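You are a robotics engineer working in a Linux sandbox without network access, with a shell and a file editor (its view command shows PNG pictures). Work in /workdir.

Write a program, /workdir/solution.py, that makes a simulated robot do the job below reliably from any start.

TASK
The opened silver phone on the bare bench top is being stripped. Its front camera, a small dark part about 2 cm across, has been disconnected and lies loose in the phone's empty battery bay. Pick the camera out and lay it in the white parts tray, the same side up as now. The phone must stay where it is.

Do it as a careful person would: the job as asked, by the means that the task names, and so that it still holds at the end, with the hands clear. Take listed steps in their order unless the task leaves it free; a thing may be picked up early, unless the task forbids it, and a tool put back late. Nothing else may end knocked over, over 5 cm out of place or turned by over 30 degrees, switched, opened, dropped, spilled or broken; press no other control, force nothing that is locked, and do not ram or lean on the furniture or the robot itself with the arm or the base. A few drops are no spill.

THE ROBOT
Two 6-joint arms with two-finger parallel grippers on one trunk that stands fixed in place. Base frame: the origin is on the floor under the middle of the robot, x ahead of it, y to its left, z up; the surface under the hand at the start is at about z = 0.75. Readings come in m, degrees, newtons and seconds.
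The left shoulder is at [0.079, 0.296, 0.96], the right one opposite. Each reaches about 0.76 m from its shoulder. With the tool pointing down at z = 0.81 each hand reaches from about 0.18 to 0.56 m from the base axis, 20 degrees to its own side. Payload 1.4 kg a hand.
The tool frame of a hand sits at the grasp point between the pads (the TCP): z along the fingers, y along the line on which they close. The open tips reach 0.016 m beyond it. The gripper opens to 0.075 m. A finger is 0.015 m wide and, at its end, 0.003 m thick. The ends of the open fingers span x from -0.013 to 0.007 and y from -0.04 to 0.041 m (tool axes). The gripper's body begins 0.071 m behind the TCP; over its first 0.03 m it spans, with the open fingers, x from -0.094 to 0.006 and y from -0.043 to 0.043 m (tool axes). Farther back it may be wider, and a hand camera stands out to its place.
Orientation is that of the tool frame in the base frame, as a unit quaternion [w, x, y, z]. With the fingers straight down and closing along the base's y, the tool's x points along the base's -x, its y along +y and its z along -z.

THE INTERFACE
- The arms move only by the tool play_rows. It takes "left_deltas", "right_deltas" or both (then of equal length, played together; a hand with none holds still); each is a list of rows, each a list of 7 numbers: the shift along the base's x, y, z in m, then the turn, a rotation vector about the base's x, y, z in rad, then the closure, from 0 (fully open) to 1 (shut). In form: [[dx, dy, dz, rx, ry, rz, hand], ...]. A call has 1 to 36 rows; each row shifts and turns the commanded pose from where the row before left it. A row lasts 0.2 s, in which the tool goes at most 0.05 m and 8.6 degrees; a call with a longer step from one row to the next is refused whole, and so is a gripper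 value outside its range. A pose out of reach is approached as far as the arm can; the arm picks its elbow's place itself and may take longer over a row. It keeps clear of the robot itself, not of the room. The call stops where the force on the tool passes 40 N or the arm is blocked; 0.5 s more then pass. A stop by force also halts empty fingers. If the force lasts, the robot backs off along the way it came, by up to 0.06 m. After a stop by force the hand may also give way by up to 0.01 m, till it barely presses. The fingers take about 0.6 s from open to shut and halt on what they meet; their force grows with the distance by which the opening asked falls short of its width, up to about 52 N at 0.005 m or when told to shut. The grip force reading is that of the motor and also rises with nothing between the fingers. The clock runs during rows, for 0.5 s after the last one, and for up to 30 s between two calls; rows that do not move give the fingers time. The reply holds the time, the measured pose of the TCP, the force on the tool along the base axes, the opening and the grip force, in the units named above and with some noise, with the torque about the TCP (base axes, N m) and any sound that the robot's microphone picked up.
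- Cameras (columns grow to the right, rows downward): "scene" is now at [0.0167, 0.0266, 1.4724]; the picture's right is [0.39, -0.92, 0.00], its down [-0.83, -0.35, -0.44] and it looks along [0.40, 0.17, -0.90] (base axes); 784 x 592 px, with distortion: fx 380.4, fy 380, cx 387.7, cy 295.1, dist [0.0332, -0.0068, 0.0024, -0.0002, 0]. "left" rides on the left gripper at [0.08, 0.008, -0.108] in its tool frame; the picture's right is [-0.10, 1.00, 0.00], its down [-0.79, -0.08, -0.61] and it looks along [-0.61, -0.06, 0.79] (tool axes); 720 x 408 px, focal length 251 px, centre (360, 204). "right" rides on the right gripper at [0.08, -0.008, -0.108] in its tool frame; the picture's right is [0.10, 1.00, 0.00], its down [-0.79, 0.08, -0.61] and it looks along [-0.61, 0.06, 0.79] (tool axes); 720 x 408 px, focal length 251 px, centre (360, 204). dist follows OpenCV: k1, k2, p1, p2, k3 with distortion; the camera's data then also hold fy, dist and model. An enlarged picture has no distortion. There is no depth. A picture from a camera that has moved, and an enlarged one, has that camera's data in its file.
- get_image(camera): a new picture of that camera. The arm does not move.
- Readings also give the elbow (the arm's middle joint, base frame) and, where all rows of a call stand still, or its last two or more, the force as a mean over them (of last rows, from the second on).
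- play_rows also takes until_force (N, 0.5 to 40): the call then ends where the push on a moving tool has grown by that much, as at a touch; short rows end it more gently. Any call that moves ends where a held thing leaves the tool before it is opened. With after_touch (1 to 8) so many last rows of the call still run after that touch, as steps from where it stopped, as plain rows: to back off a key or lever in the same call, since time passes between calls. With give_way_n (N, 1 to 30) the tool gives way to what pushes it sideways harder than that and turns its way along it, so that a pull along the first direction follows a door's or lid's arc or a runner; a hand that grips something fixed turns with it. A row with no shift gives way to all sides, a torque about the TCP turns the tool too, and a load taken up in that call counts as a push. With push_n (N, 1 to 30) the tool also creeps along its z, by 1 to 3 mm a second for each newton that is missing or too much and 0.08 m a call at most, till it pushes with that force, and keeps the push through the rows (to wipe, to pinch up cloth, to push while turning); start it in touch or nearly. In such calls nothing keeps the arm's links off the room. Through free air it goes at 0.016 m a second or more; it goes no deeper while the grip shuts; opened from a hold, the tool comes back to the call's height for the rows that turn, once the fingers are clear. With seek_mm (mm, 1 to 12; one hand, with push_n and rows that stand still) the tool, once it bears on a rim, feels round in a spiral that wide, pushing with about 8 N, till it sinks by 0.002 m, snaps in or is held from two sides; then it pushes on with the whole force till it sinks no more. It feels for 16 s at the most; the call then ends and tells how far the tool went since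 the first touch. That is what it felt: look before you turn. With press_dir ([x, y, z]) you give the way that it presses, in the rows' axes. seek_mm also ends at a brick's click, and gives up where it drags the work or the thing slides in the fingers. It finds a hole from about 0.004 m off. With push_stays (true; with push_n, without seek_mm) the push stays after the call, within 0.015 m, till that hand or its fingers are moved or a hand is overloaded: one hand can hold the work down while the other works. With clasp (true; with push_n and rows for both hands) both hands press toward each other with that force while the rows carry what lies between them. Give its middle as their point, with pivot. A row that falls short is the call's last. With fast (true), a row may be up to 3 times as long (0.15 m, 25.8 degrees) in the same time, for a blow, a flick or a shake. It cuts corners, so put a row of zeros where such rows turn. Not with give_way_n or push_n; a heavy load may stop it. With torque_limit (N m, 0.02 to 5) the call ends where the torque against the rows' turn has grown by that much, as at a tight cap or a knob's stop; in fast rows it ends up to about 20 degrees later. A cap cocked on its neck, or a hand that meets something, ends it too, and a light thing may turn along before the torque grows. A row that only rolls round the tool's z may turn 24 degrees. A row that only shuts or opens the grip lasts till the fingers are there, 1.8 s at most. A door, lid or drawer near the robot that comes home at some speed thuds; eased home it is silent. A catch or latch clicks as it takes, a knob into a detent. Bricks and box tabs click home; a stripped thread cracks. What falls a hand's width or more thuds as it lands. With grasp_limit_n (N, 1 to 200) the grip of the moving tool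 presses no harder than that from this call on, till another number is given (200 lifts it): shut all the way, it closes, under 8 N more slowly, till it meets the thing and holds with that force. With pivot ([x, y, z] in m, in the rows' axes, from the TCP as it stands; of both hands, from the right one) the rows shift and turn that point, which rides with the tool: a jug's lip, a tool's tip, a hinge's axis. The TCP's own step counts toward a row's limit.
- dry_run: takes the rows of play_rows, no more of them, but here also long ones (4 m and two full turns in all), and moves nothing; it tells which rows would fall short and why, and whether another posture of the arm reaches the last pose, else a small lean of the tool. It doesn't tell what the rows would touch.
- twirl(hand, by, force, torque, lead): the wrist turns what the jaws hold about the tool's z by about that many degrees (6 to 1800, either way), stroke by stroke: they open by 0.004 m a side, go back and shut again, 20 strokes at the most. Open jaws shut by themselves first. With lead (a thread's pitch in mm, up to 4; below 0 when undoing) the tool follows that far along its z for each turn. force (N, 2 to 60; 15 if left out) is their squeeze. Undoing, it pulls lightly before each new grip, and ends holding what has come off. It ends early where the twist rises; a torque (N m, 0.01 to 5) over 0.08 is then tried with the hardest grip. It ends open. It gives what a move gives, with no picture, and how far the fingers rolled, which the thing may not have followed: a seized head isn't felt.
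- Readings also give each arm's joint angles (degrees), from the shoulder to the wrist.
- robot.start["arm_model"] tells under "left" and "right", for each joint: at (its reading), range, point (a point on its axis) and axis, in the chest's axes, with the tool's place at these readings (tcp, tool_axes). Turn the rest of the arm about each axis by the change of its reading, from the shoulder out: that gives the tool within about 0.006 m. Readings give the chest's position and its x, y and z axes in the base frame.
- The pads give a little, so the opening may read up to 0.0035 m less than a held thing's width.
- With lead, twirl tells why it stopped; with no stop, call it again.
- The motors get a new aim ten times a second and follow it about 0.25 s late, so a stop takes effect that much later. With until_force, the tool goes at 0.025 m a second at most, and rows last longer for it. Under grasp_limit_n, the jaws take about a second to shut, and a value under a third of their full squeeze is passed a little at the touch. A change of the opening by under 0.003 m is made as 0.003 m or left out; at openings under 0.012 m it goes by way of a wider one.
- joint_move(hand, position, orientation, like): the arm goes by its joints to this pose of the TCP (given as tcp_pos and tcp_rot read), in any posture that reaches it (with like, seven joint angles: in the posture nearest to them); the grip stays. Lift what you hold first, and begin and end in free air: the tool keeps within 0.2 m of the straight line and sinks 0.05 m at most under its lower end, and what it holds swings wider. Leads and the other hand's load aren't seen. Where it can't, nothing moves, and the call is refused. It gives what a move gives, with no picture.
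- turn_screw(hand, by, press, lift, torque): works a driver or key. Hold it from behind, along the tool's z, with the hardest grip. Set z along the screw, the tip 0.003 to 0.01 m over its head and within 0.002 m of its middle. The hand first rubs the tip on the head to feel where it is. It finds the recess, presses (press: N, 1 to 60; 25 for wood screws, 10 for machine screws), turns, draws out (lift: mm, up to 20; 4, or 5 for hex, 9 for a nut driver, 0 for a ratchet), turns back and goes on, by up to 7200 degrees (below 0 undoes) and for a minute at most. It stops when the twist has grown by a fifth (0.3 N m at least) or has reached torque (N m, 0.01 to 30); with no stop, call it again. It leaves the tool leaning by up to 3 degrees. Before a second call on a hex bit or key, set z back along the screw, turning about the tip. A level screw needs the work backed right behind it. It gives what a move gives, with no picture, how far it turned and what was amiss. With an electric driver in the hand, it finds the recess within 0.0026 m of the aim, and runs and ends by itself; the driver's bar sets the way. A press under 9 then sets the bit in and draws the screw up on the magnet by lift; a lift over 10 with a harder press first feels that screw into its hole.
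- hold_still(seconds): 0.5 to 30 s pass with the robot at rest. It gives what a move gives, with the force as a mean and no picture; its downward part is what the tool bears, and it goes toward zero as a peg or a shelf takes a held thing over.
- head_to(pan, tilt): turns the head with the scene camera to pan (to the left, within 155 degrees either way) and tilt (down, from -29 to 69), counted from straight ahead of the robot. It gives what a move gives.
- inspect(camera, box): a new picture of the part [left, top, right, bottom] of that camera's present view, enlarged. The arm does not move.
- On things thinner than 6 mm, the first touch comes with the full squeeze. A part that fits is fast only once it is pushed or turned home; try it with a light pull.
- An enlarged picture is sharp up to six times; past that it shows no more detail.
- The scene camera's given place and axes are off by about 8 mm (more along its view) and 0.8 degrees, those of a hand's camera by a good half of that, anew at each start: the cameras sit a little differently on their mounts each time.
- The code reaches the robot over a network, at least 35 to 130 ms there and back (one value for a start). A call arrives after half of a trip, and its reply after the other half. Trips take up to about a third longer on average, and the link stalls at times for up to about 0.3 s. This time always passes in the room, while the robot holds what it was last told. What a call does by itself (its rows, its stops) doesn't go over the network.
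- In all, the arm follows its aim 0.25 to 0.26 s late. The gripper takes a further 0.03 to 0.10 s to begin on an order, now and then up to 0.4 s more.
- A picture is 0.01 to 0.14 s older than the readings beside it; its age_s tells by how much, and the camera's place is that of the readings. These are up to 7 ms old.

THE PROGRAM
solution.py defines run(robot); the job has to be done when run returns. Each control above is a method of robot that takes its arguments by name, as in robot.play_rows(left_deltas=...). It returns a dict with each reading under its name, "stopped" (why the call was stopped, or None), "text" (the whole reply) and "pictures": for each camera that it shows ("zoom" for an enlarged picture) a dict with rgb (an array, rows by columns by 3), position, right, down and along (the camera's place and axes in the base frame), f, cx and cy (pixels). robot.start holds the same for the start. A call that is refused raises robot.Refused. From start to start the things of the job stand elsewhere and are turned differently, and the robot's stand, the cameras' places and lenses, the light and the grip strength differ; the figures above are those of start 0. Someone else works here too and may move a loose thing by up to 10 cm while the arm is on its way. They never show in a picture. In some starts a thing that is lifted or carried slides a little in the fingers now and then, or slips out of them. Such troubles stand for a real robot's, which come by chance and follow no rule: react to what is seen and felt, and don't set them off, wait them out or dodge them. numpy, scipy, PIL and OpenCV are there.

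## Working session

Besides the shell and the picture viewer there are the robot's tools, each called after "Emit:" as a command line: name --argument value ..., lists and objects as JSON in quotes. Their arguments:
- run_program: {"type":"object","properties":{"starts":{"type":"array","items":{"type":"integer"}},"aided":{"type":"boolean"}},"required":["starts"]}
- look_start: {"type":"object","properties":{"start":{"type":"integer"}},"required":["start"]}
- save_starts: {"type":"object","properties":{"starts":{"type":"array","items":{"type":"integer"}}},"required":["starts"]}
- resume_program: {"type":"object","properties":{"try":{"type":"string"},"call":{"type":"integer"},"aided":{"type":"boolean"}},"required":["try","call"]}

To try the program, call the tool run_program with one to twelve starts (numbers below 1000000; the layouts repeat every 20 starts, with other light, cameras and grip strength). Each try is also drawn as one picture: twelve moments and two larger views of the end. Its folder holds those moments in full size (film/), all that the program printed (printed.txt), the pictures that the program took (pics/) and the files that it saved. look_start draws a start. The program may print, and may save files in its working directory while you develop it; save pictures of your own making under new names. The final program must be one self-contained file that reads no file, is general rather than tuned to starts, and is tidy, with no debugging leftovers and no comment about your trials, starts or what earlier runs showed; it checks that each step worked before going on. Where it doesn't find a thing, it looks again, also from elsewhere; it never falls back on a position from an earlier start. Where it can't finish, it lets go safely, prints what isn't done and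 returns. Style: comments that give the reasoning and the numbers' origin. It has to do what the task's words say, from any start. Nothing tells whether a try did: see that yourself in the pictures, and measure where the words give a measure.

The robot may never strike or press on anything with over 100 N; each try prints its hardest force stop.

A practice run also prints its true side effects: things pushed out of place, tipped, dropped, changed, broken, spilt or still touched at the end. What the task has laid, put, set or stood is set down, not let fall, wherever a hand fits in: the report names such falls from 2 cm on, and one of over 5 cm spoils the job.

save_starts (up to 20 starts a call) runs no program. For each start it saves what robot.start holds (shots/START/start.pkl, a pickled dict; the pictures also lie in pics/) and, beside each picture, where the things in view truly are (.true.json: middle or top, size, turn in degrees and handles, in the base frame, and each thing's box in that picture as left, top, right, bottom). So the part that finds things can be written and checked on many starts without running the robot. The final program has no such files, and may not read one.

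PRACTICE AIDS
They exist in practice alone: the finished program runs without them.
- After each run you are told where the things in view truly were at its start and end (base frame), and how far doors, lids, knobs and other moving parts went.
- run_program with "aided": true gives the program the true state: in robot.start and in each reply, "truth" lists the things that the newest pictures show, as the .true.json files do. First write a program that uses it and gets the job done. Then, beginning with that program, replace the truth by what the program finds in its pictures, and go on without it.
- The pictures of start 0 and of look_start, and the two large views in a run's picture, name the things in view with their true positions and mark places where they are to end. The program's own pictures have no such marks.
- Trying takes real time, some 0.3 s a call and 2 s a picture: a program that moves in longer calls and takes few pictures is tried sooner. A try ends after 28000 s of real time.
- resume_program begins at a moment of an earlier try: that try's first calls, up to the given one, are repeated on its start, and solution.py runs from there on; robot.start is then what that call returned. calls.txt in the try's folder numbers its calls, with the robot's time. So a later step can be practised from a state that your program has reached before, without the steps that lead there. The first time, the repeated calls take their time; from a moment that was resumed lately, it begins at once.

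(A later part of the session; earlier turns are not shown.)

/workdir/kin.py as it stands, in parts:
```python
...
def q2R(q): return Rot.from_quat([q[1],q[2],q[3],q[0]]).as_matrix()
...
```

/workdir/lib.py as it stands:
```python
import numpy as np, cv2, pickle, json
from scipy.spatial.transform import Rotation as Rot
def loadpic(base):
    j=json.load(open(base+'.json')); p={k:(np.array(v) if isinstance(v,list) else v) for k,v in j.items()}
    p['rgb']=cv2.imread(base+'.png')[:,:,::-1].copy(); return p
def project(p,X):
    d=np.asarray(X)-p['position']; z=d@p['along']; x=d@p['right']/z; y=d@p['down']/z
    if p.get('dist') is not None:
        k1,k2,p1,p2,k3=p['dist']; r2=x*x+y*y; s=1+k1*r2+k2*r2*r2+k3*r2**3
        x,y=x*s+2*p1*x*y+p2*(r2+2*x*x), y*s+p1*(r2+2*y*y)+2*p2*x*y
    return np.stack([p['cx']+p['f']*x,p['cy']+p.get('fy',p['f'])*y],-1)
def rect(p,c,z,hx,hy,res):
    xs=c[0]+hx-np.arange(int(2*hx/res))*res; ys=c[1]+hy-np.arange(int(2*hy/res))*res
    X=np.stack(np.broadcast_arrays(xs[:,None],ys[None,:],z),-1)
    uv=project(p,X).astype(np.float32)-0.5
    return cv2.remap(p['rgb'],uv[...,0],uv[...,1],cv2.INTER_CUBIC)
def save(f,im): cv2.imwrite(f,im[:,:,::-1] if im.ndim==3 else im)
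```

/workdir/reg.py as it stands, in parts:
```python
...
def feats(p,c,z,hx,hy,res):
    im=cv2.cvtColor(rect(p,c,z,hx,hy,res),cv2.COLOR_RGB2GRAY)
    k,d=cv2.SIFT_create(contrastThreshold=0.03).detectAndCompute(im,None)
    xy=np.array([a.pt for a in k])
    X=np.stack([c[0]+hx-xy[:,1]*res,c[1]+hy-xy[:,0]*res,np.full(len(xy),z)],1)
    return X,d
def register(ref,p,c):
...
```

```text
left goal [428.7 103.  781.7] err [-1.2  1.3  0.1] [0.1 0.4 0.2] lead [-0.16  0.6  -0.36  0.03 -0.25  0.18] F [1.1, -1.4, -0.6] None
left goal [428.7 103.  781.7] err [ 0.5 -1.9  0. ] [-0.3 -0.2 -0.1] lead [ 0.08  0.59 -0.35 -0.2  -0.03 -0.3 ] F [-2.2, 2.1, -0.4] None
left goal [426.7 105.  781.7] err [ 0.   2.6 -1.9] [ 0.5 -0.   0. ] lead [-0.13 -0.81  0.14  0.04  0.18 -0.12] F [7.6, -4.3, -2.4] None
left goal [426.7 105.  781.7] err [-0.7 -0.4  1.6] [-0.3  0.5  0.2] lead [ 0.32 -0.82 -0.15 -0.25  0.01  0.17] F [3.5, -2.3, -1.7] None
left goal [424.7 103.  781.7] err [ 0.7  0.4 -0.4] [ 0.1 -0.5  0. ] lead [ 0.28 -0.63  0.15 -0.11  0.27  0.18] F [4.3, -2.7, -0.7] None
left goal [424.7 103.  781.7] err [-0.3 -1.1  1.8] [ 0.   0.2 -0.1] lead [ 0.16  0.68 -0.16 -0.23 -0.27  0.16] F [-4.7, 3.4, 1.1] None
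left goal [426.7 101.  781.7] err [ 1.1 -0.9 -0.7] [-0.2 -0.3 -0. ] lead [ 0.15  0.62 -0.24 -0.25 -0.2   0.16] F [-3.4, 2.5, 0.2] None
left goal [426.7 101.  781.7] err [-1.3  0.  -0.9] [ 0.1  0.4 -0.1] lead [ 0.1   0.4  -0.06 -0.1  -0.11  0.2 ] F [-4.6, 3.0, 1.5] None
left goal [426.7 103.  783.7] err [-0.9  0.9 -2.3] [0.  0.1 0. ] lead [-0.19 -0.96  0.24 -0.15 -0.07 -0.22] F [4.0, -3.0, -1.4] None
left goal [426.7 103.  783.7] err [0.6 0.4 1.2] [ 0.  -0.1  0. ] lead [-0.11 -0.84 -0.39  0.2  -0.09 -0.14] F [-1.6, 0.9, -2.2] None
left goal [426.7 103.  781.7] err [ 1.7 -0.5  2.1] [-0.2 -0.4  0.1] lead [-0.05  0.72  0.4  -0.19 -0.06 -0.18] F [0.3, -1.4, 1.5] None
left goal [426.7 103.  781.7] err [-1.9  0.6 -0.8] [ 0.1  0.3 -0.1] lead [-0.09  0.75  0.17  0.24 -0.03 -0.12] F [-0.8, 0.0, 1.8] None
left goal [426.7 103.  801.7] err [-0.4  0.5 -2.3] [ 0.2  0.4 -0.1] lead [-0.07 -1.05 -0.25 -0.04 -0.03 -0.  ] F [-0.6, 0.1, -3.0] None
left goal [ 356.1 -126.4  804.5] err [-0.  -1.5  3.7] [-0.4 -0.3  0.3] lead [ 0.17  0.73 -0.4   0.13 -0.2  -0.39] F [-2.9, 5.7, 0.4] None

start 34: the program ran to its end; ended at 26 s after 33 calls; force stops 0; side effects: none; picture: runs/006_start34/film.png
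truly, at the start (base frame, m): front camera middle [0.476, 0.099, 0.753], turned -90.0 degrees; white parts tray top [0.36, -0.148, 0.753], turned -173.0 degrees; opened phone middle [0.48, 0.09, 0.753], turned -90.0 degrees; parts tray middle [0.36, -0.148, 0.757], turned -173.0 degrees; fan dial middle [0.566, 0.531, 0.951], turned to 0.0 degrees (shut 0.0, open 120.0); speaker module middle [0.43, 0.07, 0.753], turned -90.0 degrees; logic board middle [0.49, 0.082, 0.753], turned -90.0 degrees; fan rotor middle [0.597, 0.459, 1.156], turned to -0.2 degrees (shut 0.0, open 360.0); tilting fan head middle [0.597, 0.489, 1.157], turned to -0.0 degrees (shut 0.0, open 30.0); table fan middle [0.601, 0.524, 0.935], turned -90.0 degrees
truly, at the end (base frame, m): front camera middle [0.476, 0.099, 0.753], turned -90.0 degrees; white parts tray top [0.36, -0.148, 0.753], turned -173.0 degrees; opened phone middle [0.48, 0.09, 0.753], turned -90.0 degrees; parts tray middle [0.36, -0.148, 0.757], turned -173.0 degrees; speaker module middle [0.43, 0.07, 0.753], turned -90.0 degrees; logic board middle [0.49, 0.082, 0.753], turned -90.0 degrees; curved tweezers middle [0.769, -0.139, 0.787], turned -5.0 degrees; tweezer arm middle [0.759, -0.136, 0.792], turned to 3.2 degrees (shut 0.0, open 3.0)
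truly, parts that move: fan dial turns from 0 (shut) to 120 (open) degrees: 0 at the start, 0 to 0 on the way, 0 at the end; fan rotor turns from 0 (shut) to 360 (open) degrees: -0.2 at the start, -0.2 to -0.2 on the way, -0.2 at the end; tilting fan head turns from 0 (shut) to 30 (open) degrees: -0 at the start, -0 to -0 on the way, -0 at the end; tweezer arm turns from 0 (shut) to 3 (open) degrees: 3.2 at the start, 3.2 to 3.2 on the way, 3.2 at the end
 -0.1] lead [-0.07 -0.29  0.46 -0.24  0.14 -0.25] F [1.1, 2.3, 0.6] None
left goal [432.7 189.  828.7] err [-1.2  0.   0.3] [ 0.2 -0.  -0.1] lead [-0.02  0.81 -0.8   0.11  0.32  0.3 ] F [-5.8, 2.8, -0.6] None
left goal [476.7 103.  811.7] err [0.3 1.2 0.3] [0.2 0.1 0.5] lead [ 0.09  0.75 -0.6   0.33  0.12 -0.04] F [-10.0, 5.1, 0.1] None
left goal [476.7 103.  781.7] err [ 0.6 -1.1  0. ] [-0.1  0.1 -0.5] lead [ 0.02  0.5   0.64 -0.43 -0.33 -0.15] F [0.9, 0.2, 1.3] None
left goal [476.7 103.  781.7] err [-0.8 -0.1 -3.1] [-0.1  0.1  0.1] lead [ 0.02 -0.95  0.2   0.16  0.4   0.21] F [5.7, -2.4, -2.2] None
left goal [478.7 103.  781.7] err [-1.1  0.2  0.9] [0.2 0.1 0. ] lead [-0.07  0.51 -0.66  0.45  0.2  -0.36] F [-5.6, 2.2, -0.1] None
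left goal [478.7 103.  781.7] err [ 1.4 -1.2  2.4] [-0.3 -0.2 -0.1] lead [-0.05  0.62 -0.27 -0.27 -0.15 -0.23] F [-8.4, 3.3, 2.0] None
left goal [476.7 105.  781.7] err [-1.2  1.  -3.6] [ 0.2  0.2 -0.1] lead [-0.06 -0.92  0.11  0.12  0.33 -0.12] F [5.6, -2.2, -1.6] None
left goal [476.7 105.  781.7] err [-1.5  0.3 -0.9] [0.1 0.5 0. ] lead [-0.06 -1.17 -0.38  0.1  -0.17 -0.15] F [-0.1, 1.0, -1.6] None
left goal [474.7 103.  781.7] err [2.4 0.7 2.4] [ 0.1 -0.6  0.2] lead [ 0.02 -0.86  0.38 -0.22  0.07  0.24] F [9.1, -4.4, -0.8] None
left goal [474.7 103.  781.7] err [ 0.  -0.1  1.1] [-0.1 -0.   0.1] lead [ 0.05  0.61  0.31  0.28 -0.46  0.15] F [-4.1, 2.2, 2.3] None
left goal [476.7 101.  781.7] err [-0.2  0.3  0. ] [-0.1  0.1  0.1] lead [ 0.13  0.67 -0.55  0.31 -0.33  0.09] F [-6.0, 3.5, 0.5] None
left goal [476.7 101.  781.7] err [0.5 0.6 0.3] [ 0.1 -0.2  0.1] lead [ 0.16  0.77 -0.64  0.42  0.1   0.04] F [-5.6, 2.9, -0.6] None
left goal [476.7 103.  783.7] err [-2.3  0.2 -2.6] [ 0.1  0.6 -0.2] lead [-0.24 -0.88  0.19  0.09 -0.34 -0.3 ] F [8.8, -4.3, -2.1] None
left goal [476.7 103.  783.7] err [ 0.   1.  -0.5] [-0.  -0.   0.1] lead [-0.13 -0.79 -0.1  -0.2   0.26  0.18] F [8.5, -4.7, -2.2] None
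left goal [476.7 103.  781.7] err [ 3.3 -1.2  2.7] [-0.2 -0.6  0.1] lead [-0.1   0.6  -0.4  -0.09  0.2   0.12] F [-6.6, 3.6, 1.1] None
left goal [476.7 103.  781.7] err [-0.9  0.3 -1.7] [ 0.2 -0.   0. ] lead [-0.2   0.59 -0.04  0.25 -0.04  0.04] F [-5.7, 3.0, 0.2] None
left goal [476.7 103.  801.7] err [-2.5  0.8 -1.5] [-0.   0.7  0.1] lead [-0.12 -0.88 -0.78  0.27 -0.33 -0.05] F [-4.5, 2.4, -2.8] None
left goal [ 356.2 -142.4  804.5] err [ 0.5 -2.6  4.4] [-0.7 -0.3 -0.3] lead [ 0.16  0.85 -0.78  0.57 -0.18 -0.39] F [-6.1, 10.5, -0.1] None

start 37: the program ran to its end; ended at 30 s after 33 calls; force stops 0; side effects: none; picture: runs/006_start37/film.png
truly, at the start (base frame, m): front camera middle [0.426, 0.049, 0.753], turned -90.0 degrees; white parts tray top [0.383, -0.212, 0.753], turned -156.0 degrees; opened phone middle [0.43, 0.04, 0.753], turned -90.0 degrees; fan dial middle [0.516, 0.481, 0.951], turned to 0.0 degrees (shut 0.0, open 120.0); parts tray middle [0.383, -0.212, 0.757], turned -156.0 degrees; table fan middle [0.551, 0.474, 0.935], turned -90.0 degrees; speaker module middle [0.38, 0.02, 0.753], turned -90.0 degrees; logic board middle [0.44, 0.032, 0.753], turned -90.0 degrees; tilting fan head middle [0.547, 0.439, 1.157], turned to -0.0 degrees (shut 0.0, open 30.0); rear camera middle [0.491, 0.02, 0.753], turned -90.0 degrees; warming plate dial middle [0.538, 0.78, 0.78], turned to 0.0 degrees (shut 0.0, open 120.0); fan rotor middle [0.547, 0.409, 1.156], turned to -0.2 degrees (shut 0.0, open 360.0); mobile phone middle [0.62, 0.642, 0.754], turned -88.0 degrees; warming plate middle [0.615, 0.8, 0.789], turned -90.0 degrees; right bench drawer middle [0.43, 0.87, 0.64], slid to 0.0 (shut 0.0, open 0.33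)
truly, at the end (base frame, m): front camera middle [0.426, 0.049, 0.753], turned -90.0 degrees; white parts tray top [0.383, -0.212, 0.753], turned -156.0 degrees; opened phone middle [0.43, 0.04, 0.753], turned -90.0 degrees; parts tray middle [0.383, -0.212, 0.757], turned -156.0 degrees; speaker module middle [0.38, 0.02, 0.753], turned -90.0 degrees; logic board middle [0.44, 0.032, 0.753], turned -90.0 degrees; curved tweezers middle [0.718, -0.189, 0.787], turned -5.0 degrees; tweezer arm middle [0.709, -0.186, 0.792], turned to 3.2 degrees (shut 0.0, open 3.0); right folding leg middle [0.768, -0.137, 0.76], turned to 0.1 degrees (shut 0.0, open 102.0); repair mat middle [0.75, -0.05, 0.786], turned -88.0 degrees; lap desk middle [0.767, -0.022, 0.766], turned -90.0 degrees
truly, parts that move: fan dial turns from 0 (shut) to 120 (open) degrees: 0 at the start, 0 to 0 on the way, 0 at the end; tilting fan head turns from 0 (shut) to 30 (open) degrees: -0 at the start, -0 to -0 on the way, -0 at the end; warming plate dial turns from 0 (shut) to 120 (open) degrees: 0 at the start, 0 to 0 on the way, 0 at the end; fan rotor turns from 0 (shut) to 360 (open) degrees: -0.2 at the start, -0.2 to -0.2 on the way, -0.2 at the end; right bench drawer slides from 0 (shut) to 330 (open) mm: 0 at the start, 0 to 0 on the way, 0 at the end; tweezer arm turns from 0 (shut) to 3 (open) degrees: 3.2 at the start, 3.2 to 3.2 on the way, 3.2 at the end; right folding leg turns from 0 (shut) to 102 (open) degrees: 0.1 at the start, 0.1 to 0.1 on the way, 0.1 at the end
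lead [-0.13 -0.2  -0.09  0.26 -0.15 -0.3 ] F [1.5, 3.0, 1.2] None
left goal [382.7 139.  828.7] err [-0.4  0.3 -1.5] [ 0.5 -0.3 -0.1] lead [ 0.2   0.77 -0.63 -0.22  0.53  0.55] F [-2.8, 3.0, 2.4] None
left goal [426.7  53.  811.7] err [-0.1  0.2 -2. ] [ 0.1 -0.4  0.1] lead [ 0.1   0.89 -1.32  1.14  0.19  0.38] F [-6.3, 4.4, 1.3] None
left goal [426.7  53.  781.7] err [-1.8 -1.1  2.1] [-0.1  0.2 -0.2] lead [-0.08  1.2  -0.6   0.23 -0.24 -0.07] F [0.7, -0.4, 2.3] None
left goal [426.7  53.  781.7] err [-0.7  1.5 -1.3] [0.2 0.3 0.1] lead [-0.33  1.04 -0.61  0.04  0.35 -0.1 ] F [3.0, -1.6, 1.0] None
left goal [428.7  53.  781.7] err [ 2.6 -1.1 -0.8] [-0.1 -0.4  0.2] lead [-0.3   0.73 -1.    0.37  0.21 -0.27] F [-6.0, 3.1, 0.4] None
left goal [428.7  53.  781.7] err [0.6 0.4 0.1] [-0.   0.2  0.3] lead [-0.16 -0.71  0.09  0.56 -0.31 -0.49] F [4.9, -3.5, -2.6] None
left goal [426.7  55.  781.7] err [-1.3  0.9 -0.3] [ 0.1  0.4 -0.1] lead [-0.11 -0.77  0.15 -0.35 -0.17 -0.36] F [4.2, -3.5, -1.4] None
left goal [426.7  55.  781.7] err [-0.1  0.5 -0.9] [-0.1 -0.1  0.1] lead [-0.03 -0.69 -0.22  0.05  0.51  0.09] F [2.5, -2.0, -0.2] None
left goal [424.7  53.  781.7] err [ 0.2 -0.7  1.3] [ 0.2 -0.1 -0.1] lead [ 0.17 -0.74 -0.54  0.1   0.27  0.07] F [0.2, -0.7, -0.2] None
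left goal [424.7  53.  781.7] err [ 0.8 -0.7  0.5] [-0.5 -0.3  0.1] lead [-0.1  -0.48 -0.15  0.17 -0.11  0.03] F [5.6, -3.6, -1.5] None
left goal [426.7  51.  781.7] err [-1.6  0.3  1.1] [ 0.4  0.1 -0.1] lead [ 0.07  1.01 -0.98  0.32  0.23 -0.02] F [-5.7, 4.8, 1.4] None
left goal [426.7  51.  781.7] err [ 1.8 -0.2 -0.3] [-0.2 -0.1  0.1] lead [-0.11  0.81 -0.67 -0.13 -0.2   0.03] F [-0.2, -1.2, 0.1] None
left goal [426.7  53.  783.7] err [-2.9  2.5 -5. ] [ 0.7  0.5 -0.4] lead [-0.18 -0.94 -0.3   0.45  0.14 -0.08] F [7.5, -4.7, -1.2] None
left goal [426.7  53.  783.7] err [ 0.9 -0.6  2.5] [-0.5 -0.2  0.1] lead [-0.06 -0.56 -1.13  0.55 -0.17  0.4 ] F [-1.6, 0.0, -2.7] None
left goal [426.7  53.  781.7] err [ 3.6 -1.2  3.5] [-0.4 -0.9  0.2] lead [ 0.    1.13 -1.    0.4   0.25  0.3 ] F [-2.3, 2.0, 1.9] None
left goal [426.7  53.  781.7] err [-2.1 -0.7 -2.1] [0.2 0.4 0. ] lead [-0.2   0.78 -0.11  0.64 -0.36  0.07] F [2.7, -1.6, 0.3] None
left goal [426.7  53.  801.7] err [-1.2  1.1 -2.8] [-0.1  0.3 -0.2] lead [-0.08 -0.6  -1.37  1.09 -0.06 -0.1 ] F [1.2, -0.4, -1.7] None
left goal [ 355.2 -167.9  804.5] err [ 0.8 -1.3  4.1] [-0.1 -0.3  0.2] lead [ 0.21  0.76 -0.63  0.5  -0.31 -0.26] F [-5.1, 8.6, -0.3] None
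```

```bash
cd /workdir; python3 - <<'E'
from lib import *
import glob
rows=[]
for s in (20,23,26,28):
    L=pickle.load(open(f'runs/006_start{s}/log.pkl','rb'))
    rows.append(np.hstack([cv2.resize(L[k][0]['rgb'],(480,272),interpolation=cv2.INTER_AREA) for k in ('tips_open','hover','lowzoom','tray')]))
save('pics/a.png',np.vstack(rows))
E
```

```text
(no output)
```

View /workdir/pics/a.png

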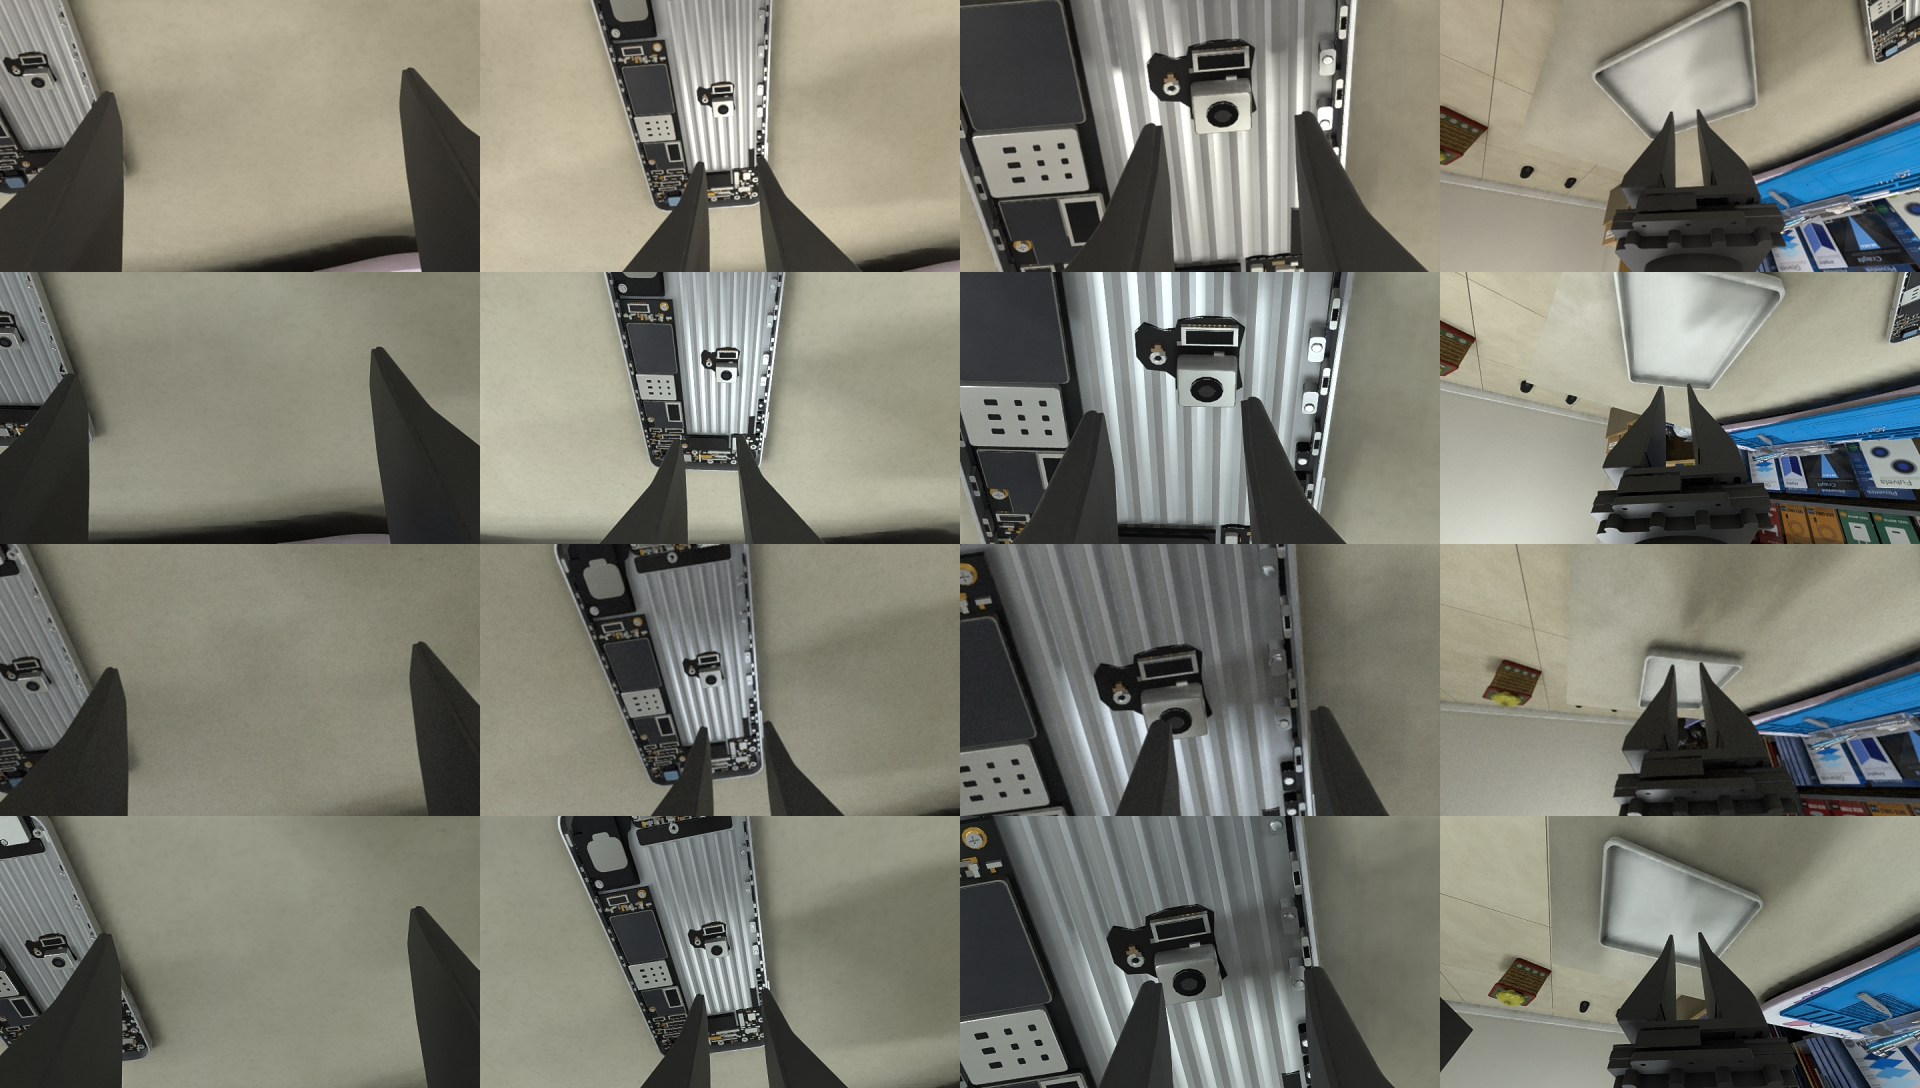

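```bash
cd /workdir; python3 - <<'E'
from reg import *
def fixed(p,E,pos):
    q=dict(p); q['position']=pos
    for k in('right','down','along'): q[k]=E.apply(p[k])
    return q
c=[0.43,0.09]
s=loadpic('runs/003_start1/pics/002_zoom'); ref=feats(s,c,0.754,0.1,0.06,0.0003)
ims=[]
P=[]
for v in ('005_zoom','012_zoom','019_zoom'):
    p=loadpic(f'runs/003_start1/pics/{v}'); n,ni,E,pos=register(ref,p,c); P.append(fixed(p,E,pos))
# triangulate hand-marked points: lens centre, flex corner, screw boss (pixels in the 3x crops)
marks={'lens':[(937-600,423),(1576-1230,386),(999-600,1064-630)],'flexA':[(720-600,232),(1402-1230,549),(765-600,859-630)],'flexB':[(697-600,270),(1442-1230,569),(738-600,899-630)],'boss':[(779-600,352),(1526-1230,501),(817-600,991-630)],'conn':[(920-600,250),(1404-1230,368),(985-600,874-630)]}
for k,m in marks.items():
    A=np.zeros((3,3));b=np.zeros(3)
    for p,(u,v) in zip(P,m):
        u=250+(u+.5)/3; v=60+(v+.5)/3
        d=p['along']+p['right']*(u-p['cx'])/p['f']+p['down']*(v-p['cy'])/p['f']; d/=np.linalg.norm(d)
        M=np.eye(3)-np.outer(d,d); A+=M; b+=M@p['position']
    X=np.linalg.solve(A,b); print(k,np.round(X*1e3,2))
    if k=='lens': L=X
for z in (L[2],L[2]-0.0038):
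    r=[]
    for p in P:
        im=rect(p,L,z,0.016,0.016,0.00008).copy()
        for g in range(-15,16,5):
            i=int((0.016-g*1e-3)/0.00008); cv2.line(im,(i,0),(i,400),(255,0,0),1); cv2.line(im,(0,i),(400,i),(255,0,0),1)
        r.append(im)
    ims.append(np.hstack(r))
save('pics/a.png',np.vstack(ims))
E
```

```text
lens [421.22 100.7  757.23]
flexA [411.48  90.76 752.5 ]
flexB [413.42  89.31 752.45]
boss [418.28  92.82 753.08]
conn [412.89 101.06 753.94]
```

View /workdir/pics/a.png

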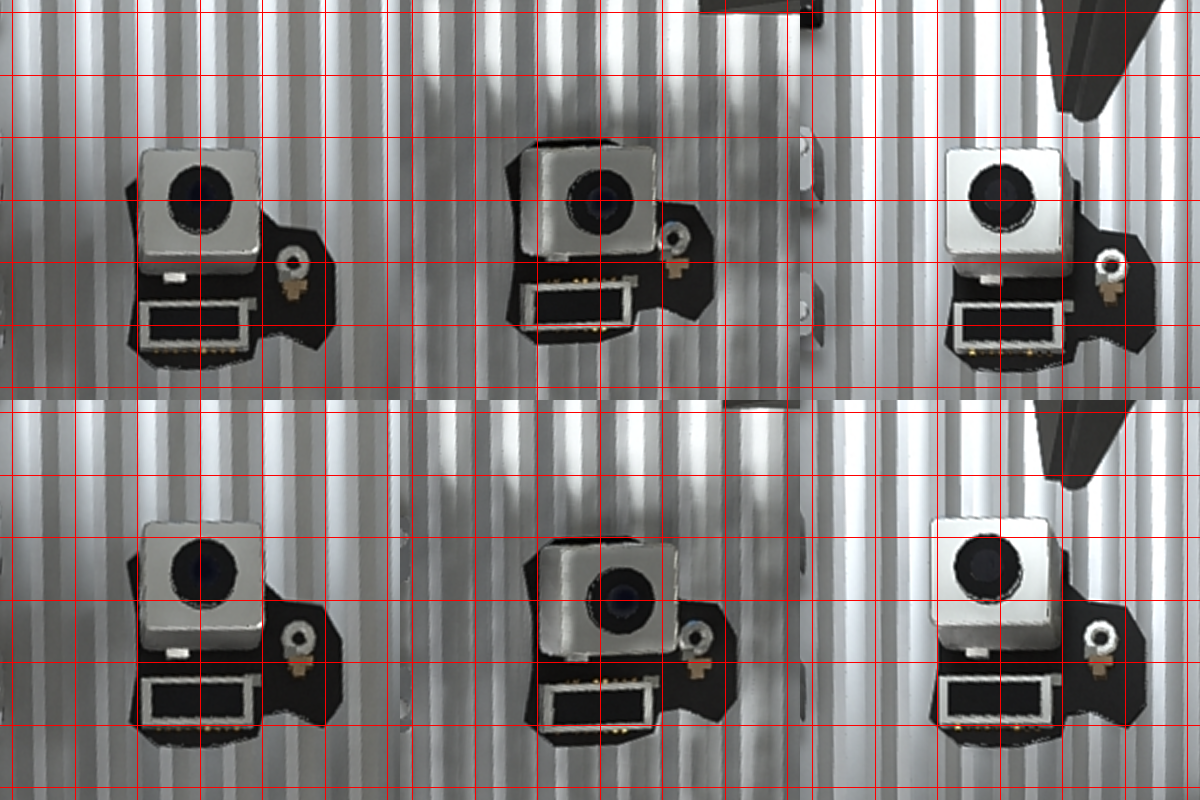

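```bash
cd /workdir; python3 - <<'E'
from lib import *
import glob
rows=[]
for s in (20,21,22,23,24,25,26,27,28,29,34,37):
    L=pickle.load(open(f'runs/006_start{s}/log.pkl','rb'))
    im=rect(L['scene'][0],[0.45,0.0],0.755,0.2,0.4,0.0025)
    g=np.log(cv2.GaussianBlur(im.astype(np.float32),(0,0),1)+5)
    w=g[...,2]-g[...,0]; l=g.mean(2)
    m=np.s_[50:110,80:240]
    w-=np.median(w[m]); l-=np.median(l[m])
    f=lambda a:np.repeat(np.clip(a,0,255).astype(np.uint8)[...,None],3,2)
    rows.append(np.hstack([im,f(128+w*600),f(128+l*300)]))
save('pics/a.png',np.hstack([np.vstack(rows[:6]),np.vstack(rows[6:])]))
E
```

```text
(no output)
```

View /workdir/pics/a.png

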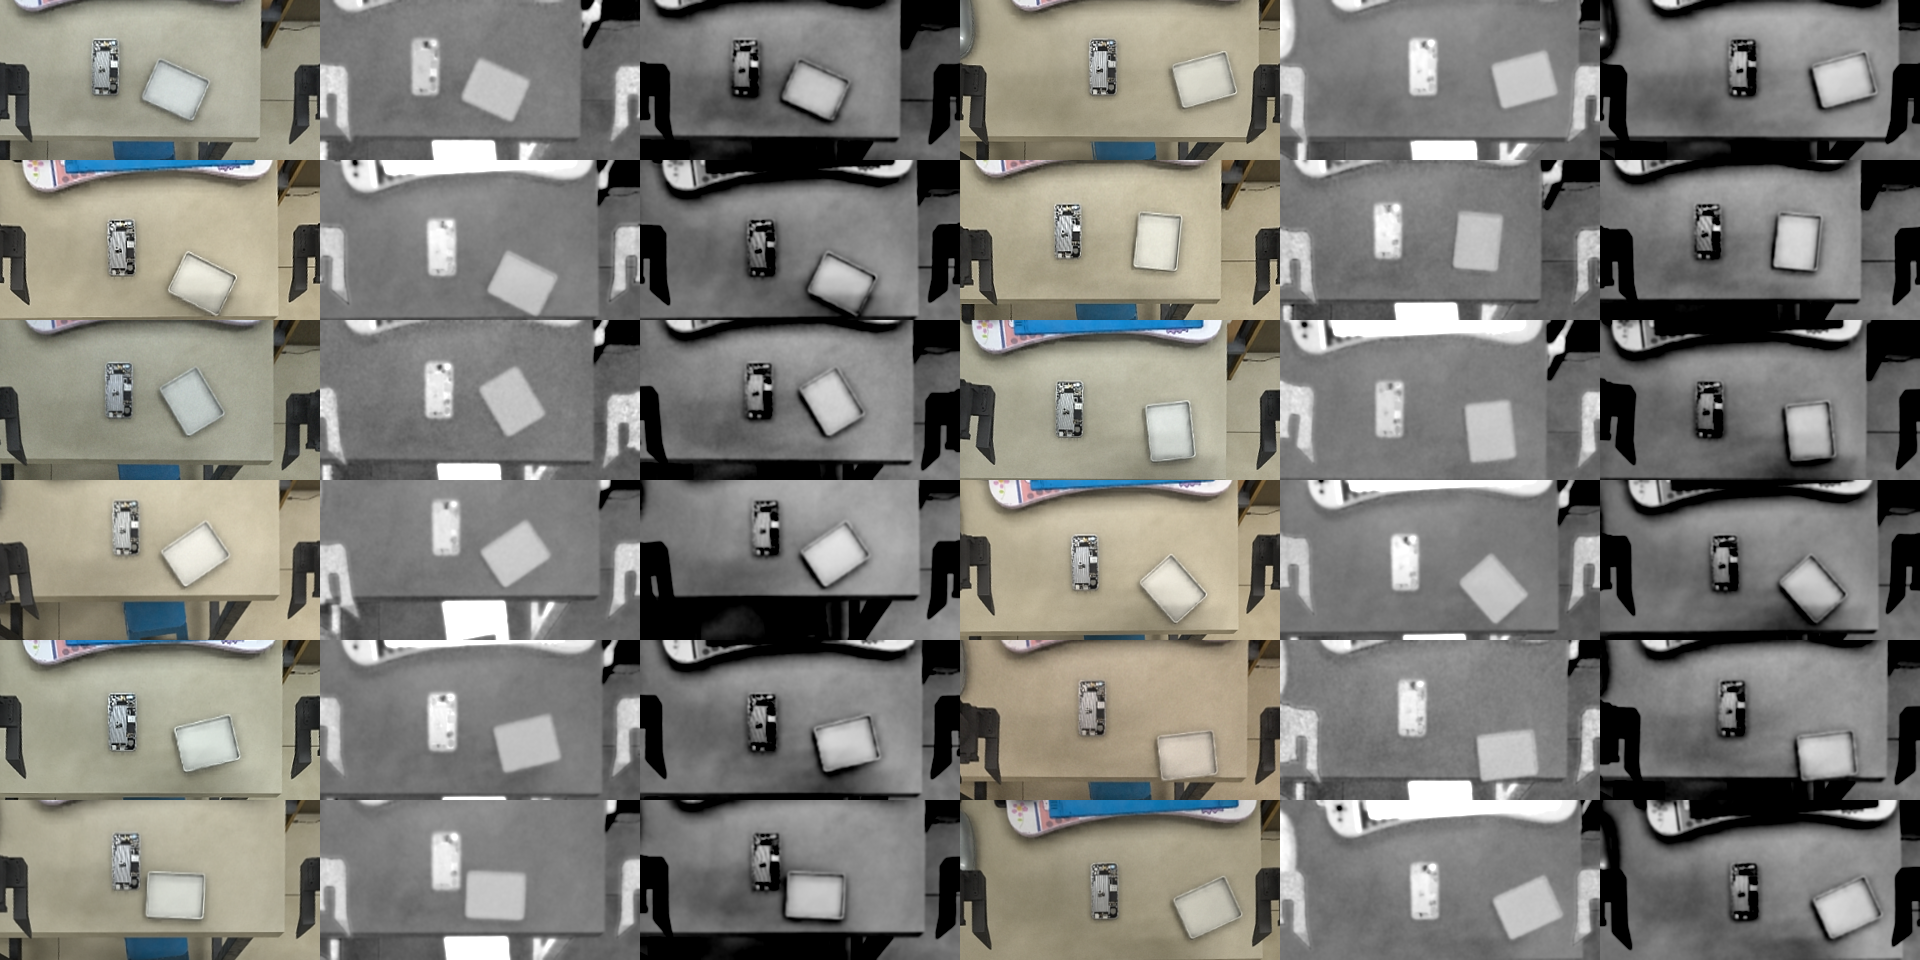

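```bash
mkdir -p /workdir/src; cd /workdir; cat > src/a_vision.py <<'E'
"""Lift the loose front camera out of the opened phone and lay it in the white parts tray.

The head camera finds phone, tray and part to about 2 cm.  The arm's readings are off by up to
1 cm and 6 degrees, and the part's cube is only 9 mm wide, so the last approach is steered by
the hand camera, which shows the part and the fingertips together; the height comes from a light
touch.  The job is a loop of look, pick, carry and set down.  It ends when a look with both hands
drawn back shows the part lens up in the tray, so a lost part or a moved tray is one more round.

Lengths are in m and angles in rad unless a name or comment says otherwise.
"""
from collections import namedtuple

import cv2
import numpy as np
from scipy.spatial.transform import Rotation

MM = 0.001
UP = np.array([0.0, 0.0, 1.0])

# The things, measured in enlarged pictures.  Heights count from the bench top.
BENCH_Z = 0.75                      # given; a touch finds the exact height
PHONE_SIZE = (0.138, 0.067)
PHONE_FLOOR = 1 * MM                # floor of the battery bay
PHONE_DETAIL = 2.8 * MM             # mean height of the chips and screws that pictures are matched by
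TRAY_SIZE = (0.140, 0.110)
TRAY_FLOOR = 3 * MM
TRAY_RIM = 14 * MM

# The part in mm, lens up.  Origin under the lens, x away from the connector, y to the left.
FLEX = [(3.0, 5.8), (4.5, 4.8), (5.0, 0.0), (4.8, -3.2), (1.6, -5.0), (0.0, -6.6), (-0.5, -9.9),
        (-3.0, -11.3), (-7.9, -11.3), (-10.1, -9.9), (-9.0, -6.9), (-9.4, -4.8), (-10.9, -4.5),
        (-11.8, -1.8), (-11.8, 3.2), (-10.0, 5.8), (-4.8, 5.0)]
CUBE_SIZE = (8.4, 9.4)
CUBE_HEIGHT = 4.0
LENS_RADIUS = 2.6
CONNECTOR_AT = (-8.3, 0.4)
CONNECTOR_SIZE = (4.0, 8.6)
BOSS_AT = (-3.0, -7.9)

TIP_THICKNESS = 2.2 * MM            # of a fingertip's last millimetre

Found = namedtuple("Found", "xy yaw score")


# ---------------------------------------------------------------- geometry

def turn(vector):
    return Rotation.from_rotvec(vector).as_matrix()


def turn_between(start, end):
    return Rotation.from_matrix(end @ start.T).as_rotvec()


def flat_turn(yaw):
    return turn(yaw * UP)[:2, :2]


def rectangle(size, middle=(0.0, 0.0)):
    return np.array([(1, 1), (1, -1), (-1, -1), (-1, 1)]) * np.array(size) / 2 + middle


def circle(radius, middle=(0.0, 0.0)):
    angles = np.linspace(0, 2 * np.pi, 24, endpoint=False)
    return radius * np.column_stack([np.cos(angles), np.sin(angles)]) + middle


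def margin_inside(xy, box, size):
    """How far a point lies inside a found rectangle; negative outside."""
    local = flat_turn(box.yaw).T @ (xy - box.xy)
    return float(np.min(np.array(size) / 2 - np.abs(local)))


# ---------------------------------------------------------------- pictures

class View:
    """A picture with its camera."""

    def __init__(self, picture):
        self.picture = picture
        self.rgb = np.ascontiguousarray(picture["rgb"])
        self.position = np.array(picture["position"], float)
        self.axes = np.array([picture[name] for name in ("right", "down", "along")], float)
        self.focal = np.array([picture["f"], picture.get("fy") or picture["f"]])
        self.middle = np.array([picture["cx"], picture["cy"]])
        self.dist = picture.get("dist")

    def turned(self, rotation, pivot):
        """The same picture, its camera turned about a point."""
        view = View(self.picture)
        view.position = pivot + rotation @ (self.position - pivot)
        view.axes = self.axes @ rotation.T
        return view

    def project(self, points):
        local = (points - self.position) @ self.axes.T
        depth = np.maximum(local[..., 2], 1e-3)
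        x, y = local[..., 0] / depth, local[..., 1] / depth
        if self.dist is not None:
            k1, k2, p1, p2, k3 = self.dist
            r2 = np.minimum(x * x + y * y, 3.0)     # the polynomial only holds within the picture
            gain = 1 + r2 * (k1 + r2 * (k2 + r2 * k3))
            x, y = (x * gain + 2 * p1 * x * y + p2 * (r2 + 2 * x * x),
                    y * gain + p1 * (r2 + 2 * y * y) + 2 * p2 * x * y)
        return np.stack([x, y], -1) * self.focal + self.middle

    def rays(self, pixels):
        """Lines of sight; for pictures without distortion."""
        return self.axes[2] + (pixels - self.middle) / self.focal @ self.axes[:2]

    def slope(self, xy, z):
        """Parallax in a plan of height z: how far a point at xy seems shifted per unit it is higher."""
        return (xy - self.position[:2]) / (self.position[2] - z)


class Plan:
    """A view redrawn as a map of a level plane: columns follow x, rows follow y."""

    def __init__(self, view, xy, z, half, step):
        counts = np.ceil(np.broadcast_to(half, 2) / step).astype(int)
        self.corner, self.step = xy - counts * step, step
        grid = np.stack(np.meshgrid(*(np.arange(2 * n + 1) for n in counts)), -1)
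        places = self.place(grid)
        pixels = view.project(np.dstack([places, np.full(places.shape[:2], z)])) - 0.5
        self.seen = np.all((pixels >= 0) & (pixels <= np.array(view.rgb.shape[1::-1]) - 1), -1)
        # Where the picture is finer than the map, blur it first, so that it does not alias.
        scale = view.focal[0] * step / np.linalg.norm(np.append(xy, z) - view.position)
        source = cv2.GaussianBlur(view.rgb, (0, 0), max(0.35 * scale, 0.3))
        self.rgb = cv2.remap(source, pixels.astype(np.float32), None, cv2.INTER_LINEAR,
                             borderMode=cv2.BORDER_REPLICATE)

    def place(self, pixels):
        return self.corner + np.asarray(pixels) * self.step


def paint(canvas, outline, step, value):
    """Fill an outline that is given about the canvas's middle."""
    pixels = outline / step + canvas.shape[0] // 2
    cv2.fillPoly(canvas, [np.round(pixels * 16).astype(np.int32)], value, cv2.LINE_AA, 4)


def best_fit(plan, scores_at, yaws):
    """The place and turn with the highest score; scores_at(yaw) gives a map of the plan's size."""
    best = Found(None, 0.0, -np.inf)
    for yaw in yaws:
        _, score, _, pixel = cv2.minMaxLoc(scores_at(yaw))
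        if score > best.score:
            best = Found(plan.place(pixel), yaw, score)
    return best


def against_bench(plan):
    """Masks of what is less yellow than the beige bench, and of what is much darker.

    Both are ratios to the plan's median, which is bench, so exposure and colour cast drop out.
    The log of blue over red is higher by 0.12 on the tray and by 0.2 on the phone.
    """
    logs = np.log(cv2.GaussianBlur(plan.rgb.astype(np.float32), (0, 0), 1.0) + 5)
    blueness, brightness = logs[..., 2] - logs[..., 0], logs.mean(-1)
    dark = brightness < np.percentile(brightness[plan.seen], 70) - 0.65
    bench_blueness = np.percentile(blueness[plan.seen & ~dark], 30)
    return blueness > bench_blueness + 0.065, dark


def find_rectangle(plan, evidence, size):
    """The rectangle with most evidence (-1 to 1) inside it and least in a 15 mm band around it."""
    evidence = np.where(plan.seen, evidence, 0).astype(np.float32)
    outer_size = np.array(size) + 0.03
    width = int(np.hypot(*outer_size) / plan.step) | 1

    def scores_at(yaw):
        inner, outer = np.zeros((2, width, width), np.uint8)
        paint(inner, rectangle(size) @ flat_turn(yaw).T, plan.step, 255)
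        paint(outer, rectangle(outer_size) @ flat_turn(yaw).T, plan.step, 255)
        band = cv2.subtract(outer, inner)
        kernel = (inner / inner.sum() - band / band.sum()) / 2
        return cv2.filter2D(evidence, -1, kernel.astype(np.float32), borderType=cv2.BORDER_CONSTANT)

    return best_fit(plan, scores_at, np.radians(np.arange(-90, 90, 3)))


def find_phone(view, xy, half):
    """The phone: a grey rectangle on bare bench, part dark boards and part bright metal."""
    plan = Plan(view, xy, BENCH_Z + PHONE_DETAIL, half, 2 * MM)
    grey, dark = against_bench(plan)
    dark_share = cv2.blur(dark.astype(np.float32), (25, 25))
    mixed = (dark_share > 0.03) & (dark_share < 0.8)
    phone = find_rectangle(plan, np.where(grey, mixed * 1.0, -1.0), PHONE_SIZE)
    return phone if phone.score > 0.6 else None


def find_tray(view, xy, half, bench_z=BENCH_Z, least_score=0.6):
    """The tray: a white rectangle on bare bench.  Dark things may hide it, so they do not count."""
    plan = Plan(view, xy, bench_z + TRAY_RIM / 2, half, 2 * MM)
    grey, dark = against_bench(plan)
    tray = find_rectangle(plan, np.where(grey, 1.0, -1.0) * ~dark, TRAY_SIZE)
    return tray if tray.score > least_score else None


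def draw_part(yaw, slope, step):
    """How the part looks in a plan of the floor it lies on: its shades, and the mask that counts."""
    shades = np.full((int(0.036 / step) | 1,) * 2, 200, np.uint8)
    mask = np.zeros_like(shades)

    def layer(outline, height, shade):
        outline = (np.array(outline) @ flat_turn(yaw).T + height * slope) * MM
        paint(shades, outline, step, shade)
        paint(mask, outline, step, 255)

    layer(FLEX, 0.3, 0)
    layer(rectangle(CONNECTOR_SIZE, CONNECTOR_AT), 1.3, 180)
    layer(rectangle(np.array(CONNECTOR_SIZE) - 1.5, CONNECTOR_AT), 1.3, 0)
    layer(circle(1.1, BOSS_AT), 0.8, 160)
    for height in np.linspace(0.4, CUBE_HEIGHT, 6):
        layer(rectangle(CUBE_SIZE), height, 130)
    layer(rectangle(CUBE_SIZE), CUBE_HEIGHT, 210)
    layer(circle(LENS_RADIUS), CUBE_HEIGHT + 0.2, 0)
    rim = cv2.getStructuringElement(cv2.MORPH_ELLIPSE, (int(3 * MM / step) | 1,) * 2)
    return shades.astype(np.float32), (cv2.dilate(mask, rim) > 127).astype(np.float32)


def match_part(view, xy, floor_z, radius, yaws, step):
    """Best normalised correlation with the drawn part.  Logs of the shades tame metal's glints."""
    border = int(0.036 / step) // 2
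    plan = Plan(view, xy, floor_z, radius + border * step, step)
    shades = np.log(plan.rgb.mean(-1, dtype=np.float32) + 15)
    shades -= shades.mean()
    slope = view.slope(xy, floor_z)

    def scores_at(yaw):
        drawn, mask = draw_part(yaw, slope, step)
        drawn = mask * (drawn - np.average(drawn, weights=mask))
        mask /= mask.sum()
        spread = cv2.filter2D(shades ** 2, -1, mask) - cv2.filter2D(shades, -1, mask) ** 2
        # The floor under the spread keeps faint stains on a blank surface from scoring.
        scores = cv2.filter2D(shades, -1, drawn) / np.sqrt(
            np.maximum(spread, 0.05) * np.count_nonzero(mask) * np.sum(drawn ** 2))
        return np.pad((scores * plan.seen)[border:-border, border:-border], border)

    return best_fit(plan, scores_at, yaws)


def find_part(view, xy, floor_z, radius, least_score=0.62):
    """The part, lens up, within radius of xy: first coarsely in every turn, then finely."""
    part = match_part(view, xy, floor_z, radius, np.radians(np.arange(0, 360, 10)), 0.5 * MM)
    part = match_part(view, part.xy, floor_z, 3 * MM, part.yaw + np.radians(np.arange(-10, 11, 2)),
                      0.15 * MM)
    return part if part.score > least_score else None


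def find_fingertips(view, tcp, rotation, opening):
    """The point midway between the fingertips in the tool frame, as the hand camera sees it.

    The camera sits some mm off its stated place; measuring tips and part from the same wrong
    place cancels that.  The fingers must stand before a light ground.  Their tips give the
    direction, and the known opening gives the distance.
    """
    grey = cv2.GaussianBlur(cv2.cvtColor(view.rgb, cv2.COLOR_RGB2GRAY), (0, 0), 1.0)
    level = (np.percentile(grey, 5) + np.percentile(grey, 60)) / 2
    eye = (view.position - tcp) @ rotation
    rows, columns = np.nonzero(grey < level)
    rays = view.rays(np.column_stack([columns, rows]) + 0.5) @ rotation
    # Angle in the tool's xz plane (it grows toward the tips), and sideways offset per distance.
    angle = np.arctan2(rays[:, 0], rays[:, 2])
    offset = rays[:, 1] / np.hypot(rays[:, 0], rays[:, 2])
    stated = np.array([3, 0, 16]) * MM - eye
    distance, stated_angle = np.hypot(stated[0], stated[2]), np.arctan2(stated[0], stated[2])
    tips = []
    for side in (-1, 1):
        near = ((np.abs(offset * distance - stated[1] - side * opening / 2) < 0.014)
                & (np.abs(angle - stated_angle) * distance < 0.016))
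        if near.sum() < 100:
            return None
        end = np.sort(angle[near])[-3]
        last = near & (angle > end - 1 * MM / distance)
        if np.ptp(offset[last]) * distance > 2 * TIP_THICKNESS:     # something else that is dark
            return None
        tips.append((end, offset[last].mean()))
    (end_a, offset_a), (end_b, offset_b) = tips
    measured = (opening + TIP_THICKNESS) / (offset_b - offset_a)
    if abs(end_a - end_b) * distance > 2 * MM or abs(measured - distance) > 0.015:
        return None
    end = (end_a + end_b) / 2
    return eye + measured * np.array([np.sin(end), (offset_a + offset_b) / 2, np.cos(end)])


def phone_features(view, xy, half):
    """SIFT features in a plan of the phone: their places and their descriptors."""
    plan = Plan(view, xy, BENCH_Z + PHONE_DETAIL, half, 0.3 * MM)
    points, descriptors = cv2.SIFT_create(contrastThreshold=0.03).detectAndCompute(
        cv2.cvtColor(plan.rgb, cv2.COLOR_RGB2GRAY), plan.seen.astype(np.uint8))
    return plan.place(np.reshape([point.pt for point in points], (-1, 2))), descriptors


def locate_camera(view, phone, features):
    """A hand camera's true turn (as a correction of the read one) and place, from the phone.

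    features are the phone's as the head camera saw them; the result is in that camera's frame.
    """
    known, known_descriptors = features
    places, descriptors = phone_features(view, phone.xy, 0.11)
    if min(len(places), len(known)) < 20:
        return None
    pairs = np.array([(best.queryIdx, best.trainIdx) for best, second
                      in cv2.BFMatcher().knnMatch(known_descriptors, descriptors, k=2)
                      if best.distance < 0.8 * second.distance])
    if len(pairs) < 20:
        return None
    known, places = known[pairs[:, 0]], places[pairs[:, 1]]
    _, agree = cv2.findHomography(known, places, cv2.RANSAC, 1.2 * MM)
    if agree is None or agree.sum() < 20:
        return None
    known, places = (np.insert(points[agree.ravel() > 0], 2, BENCH_Z + PHONE_DETAIL, axis=1)
                     for points in (known, places))
    _, vector, shift = cv2.solvePnP(
        known, (view.project(places) - view.middle) / view.focal, np.eye(3), None,
        cv2.Rodrigues(view.axes)[0], -view.axes @ view.position[:, None], True)
    axes = turn(vector.ravel())
    if np.linalg.norm(turn_between(view.axes, axes)) > np.radians(12):      # twice the stated error
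        return None
    return axes.T @ view.axes, -axes.T @ shift.ravel()
E
cat > tv.py <<'E'
import sys,pickle,time,numpy as np
sys.path.insert(0,'src')
from a_vision import *
from kin import q2R
np.set_printoptions(precision=1,suppress=True,linewidth=220)
for s in (20,21,22,23,24,25,26,27,28,29,34,37):
    L=pickle.load(open(f'runs/006_start{s}/log.pkl','rb'))
    T={t['name']:t for t in L['scene'][1]['truth'][::-1]}
    t0=time.time()
    v=View(L['scene'][0]); c=np.array([0.45,0.]); half=np.array([0.25,0.42])
    ph=find_phone(v,c,half); tr=find_tray(v,c,half)
    z=View(L['phone'][0]); pa=find_part(z,ph.xy,0.751,0.075,0)
    e=lambda f,n:((f.xy-T[n]['centre'][:2])*1e3)
    print(s,'ph',e(ph,'opened phone'),'%.0f %.2f'%(np.degrees(ph.yaw),ph.score),'tr',e(tr,'parts tray'),'%.0f %.2f'%((np.degrees(tr.yaw)-T['parts tray']['yaw'])%180,tr.score),'part',(pa.xy-ph.xy)*1e3,'%.0f %.2f'%(np.degrees(pa.yaw),pa.score),end=' ')
    tips=[]
    for k in('tips_open','tips_near'):
        p,r=L[k]; t=find_fingertips(View(p),np.array(r['left_tcp_pos']),q2R(r['left_tcp_rot']),r['left_opening']); print(None if t is None else t*1e3,end=' '); tips.append(t)
    F=phone_features(z,ph.xy,0.08)
    print()
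    for k in ('hover','low','lowzoom'):
        p,r=L[k]; h=View(p); o=locate_camera(h,ph,F)
        if o is None: print('   ',k,None,end=''); continue
        E,pos=o; tip=np.array(r['left_tcp_pos'])+q2R(r['left_tcp_rot'])@tips[1]
        h2=h.turned(E,tip); off=h2.position-pos
        q=find_part(h2,pa.xy+off[:2],0.751+off[2],0.02,0)
        print('   ',np.degrees(turn_between(np.eye(3),E)),off*1e3,(q.xy-off[:2]-pa.xy)*1e3,'%.0f %.2f'%(np.degrees(q.yaw),q.score),end='')
    print('  t%.1f'%(time.time()-t0))
E
python3 tv.py
```

```text
20 ph [ 6. -2.] 0 0.81 tr [ 4. -2.] 90 0.92 part [-3.2 12. ] 0 0.84 Traceback (most recent call last):
  File "/workdir/tv.py", line 17, in <module>
    p,r=L[k]; t=find_fingertips(View(p),np.array(r['left_tcp_pos']),q2R(r['left_tcp_rot']),r['left_opening']); print(None if t is None else t*1e3,end=' '); tips.append(t)
                                                 ~^^^^^^^^^^^^^^^^
KeyError: 'left_tcp_pos'
```

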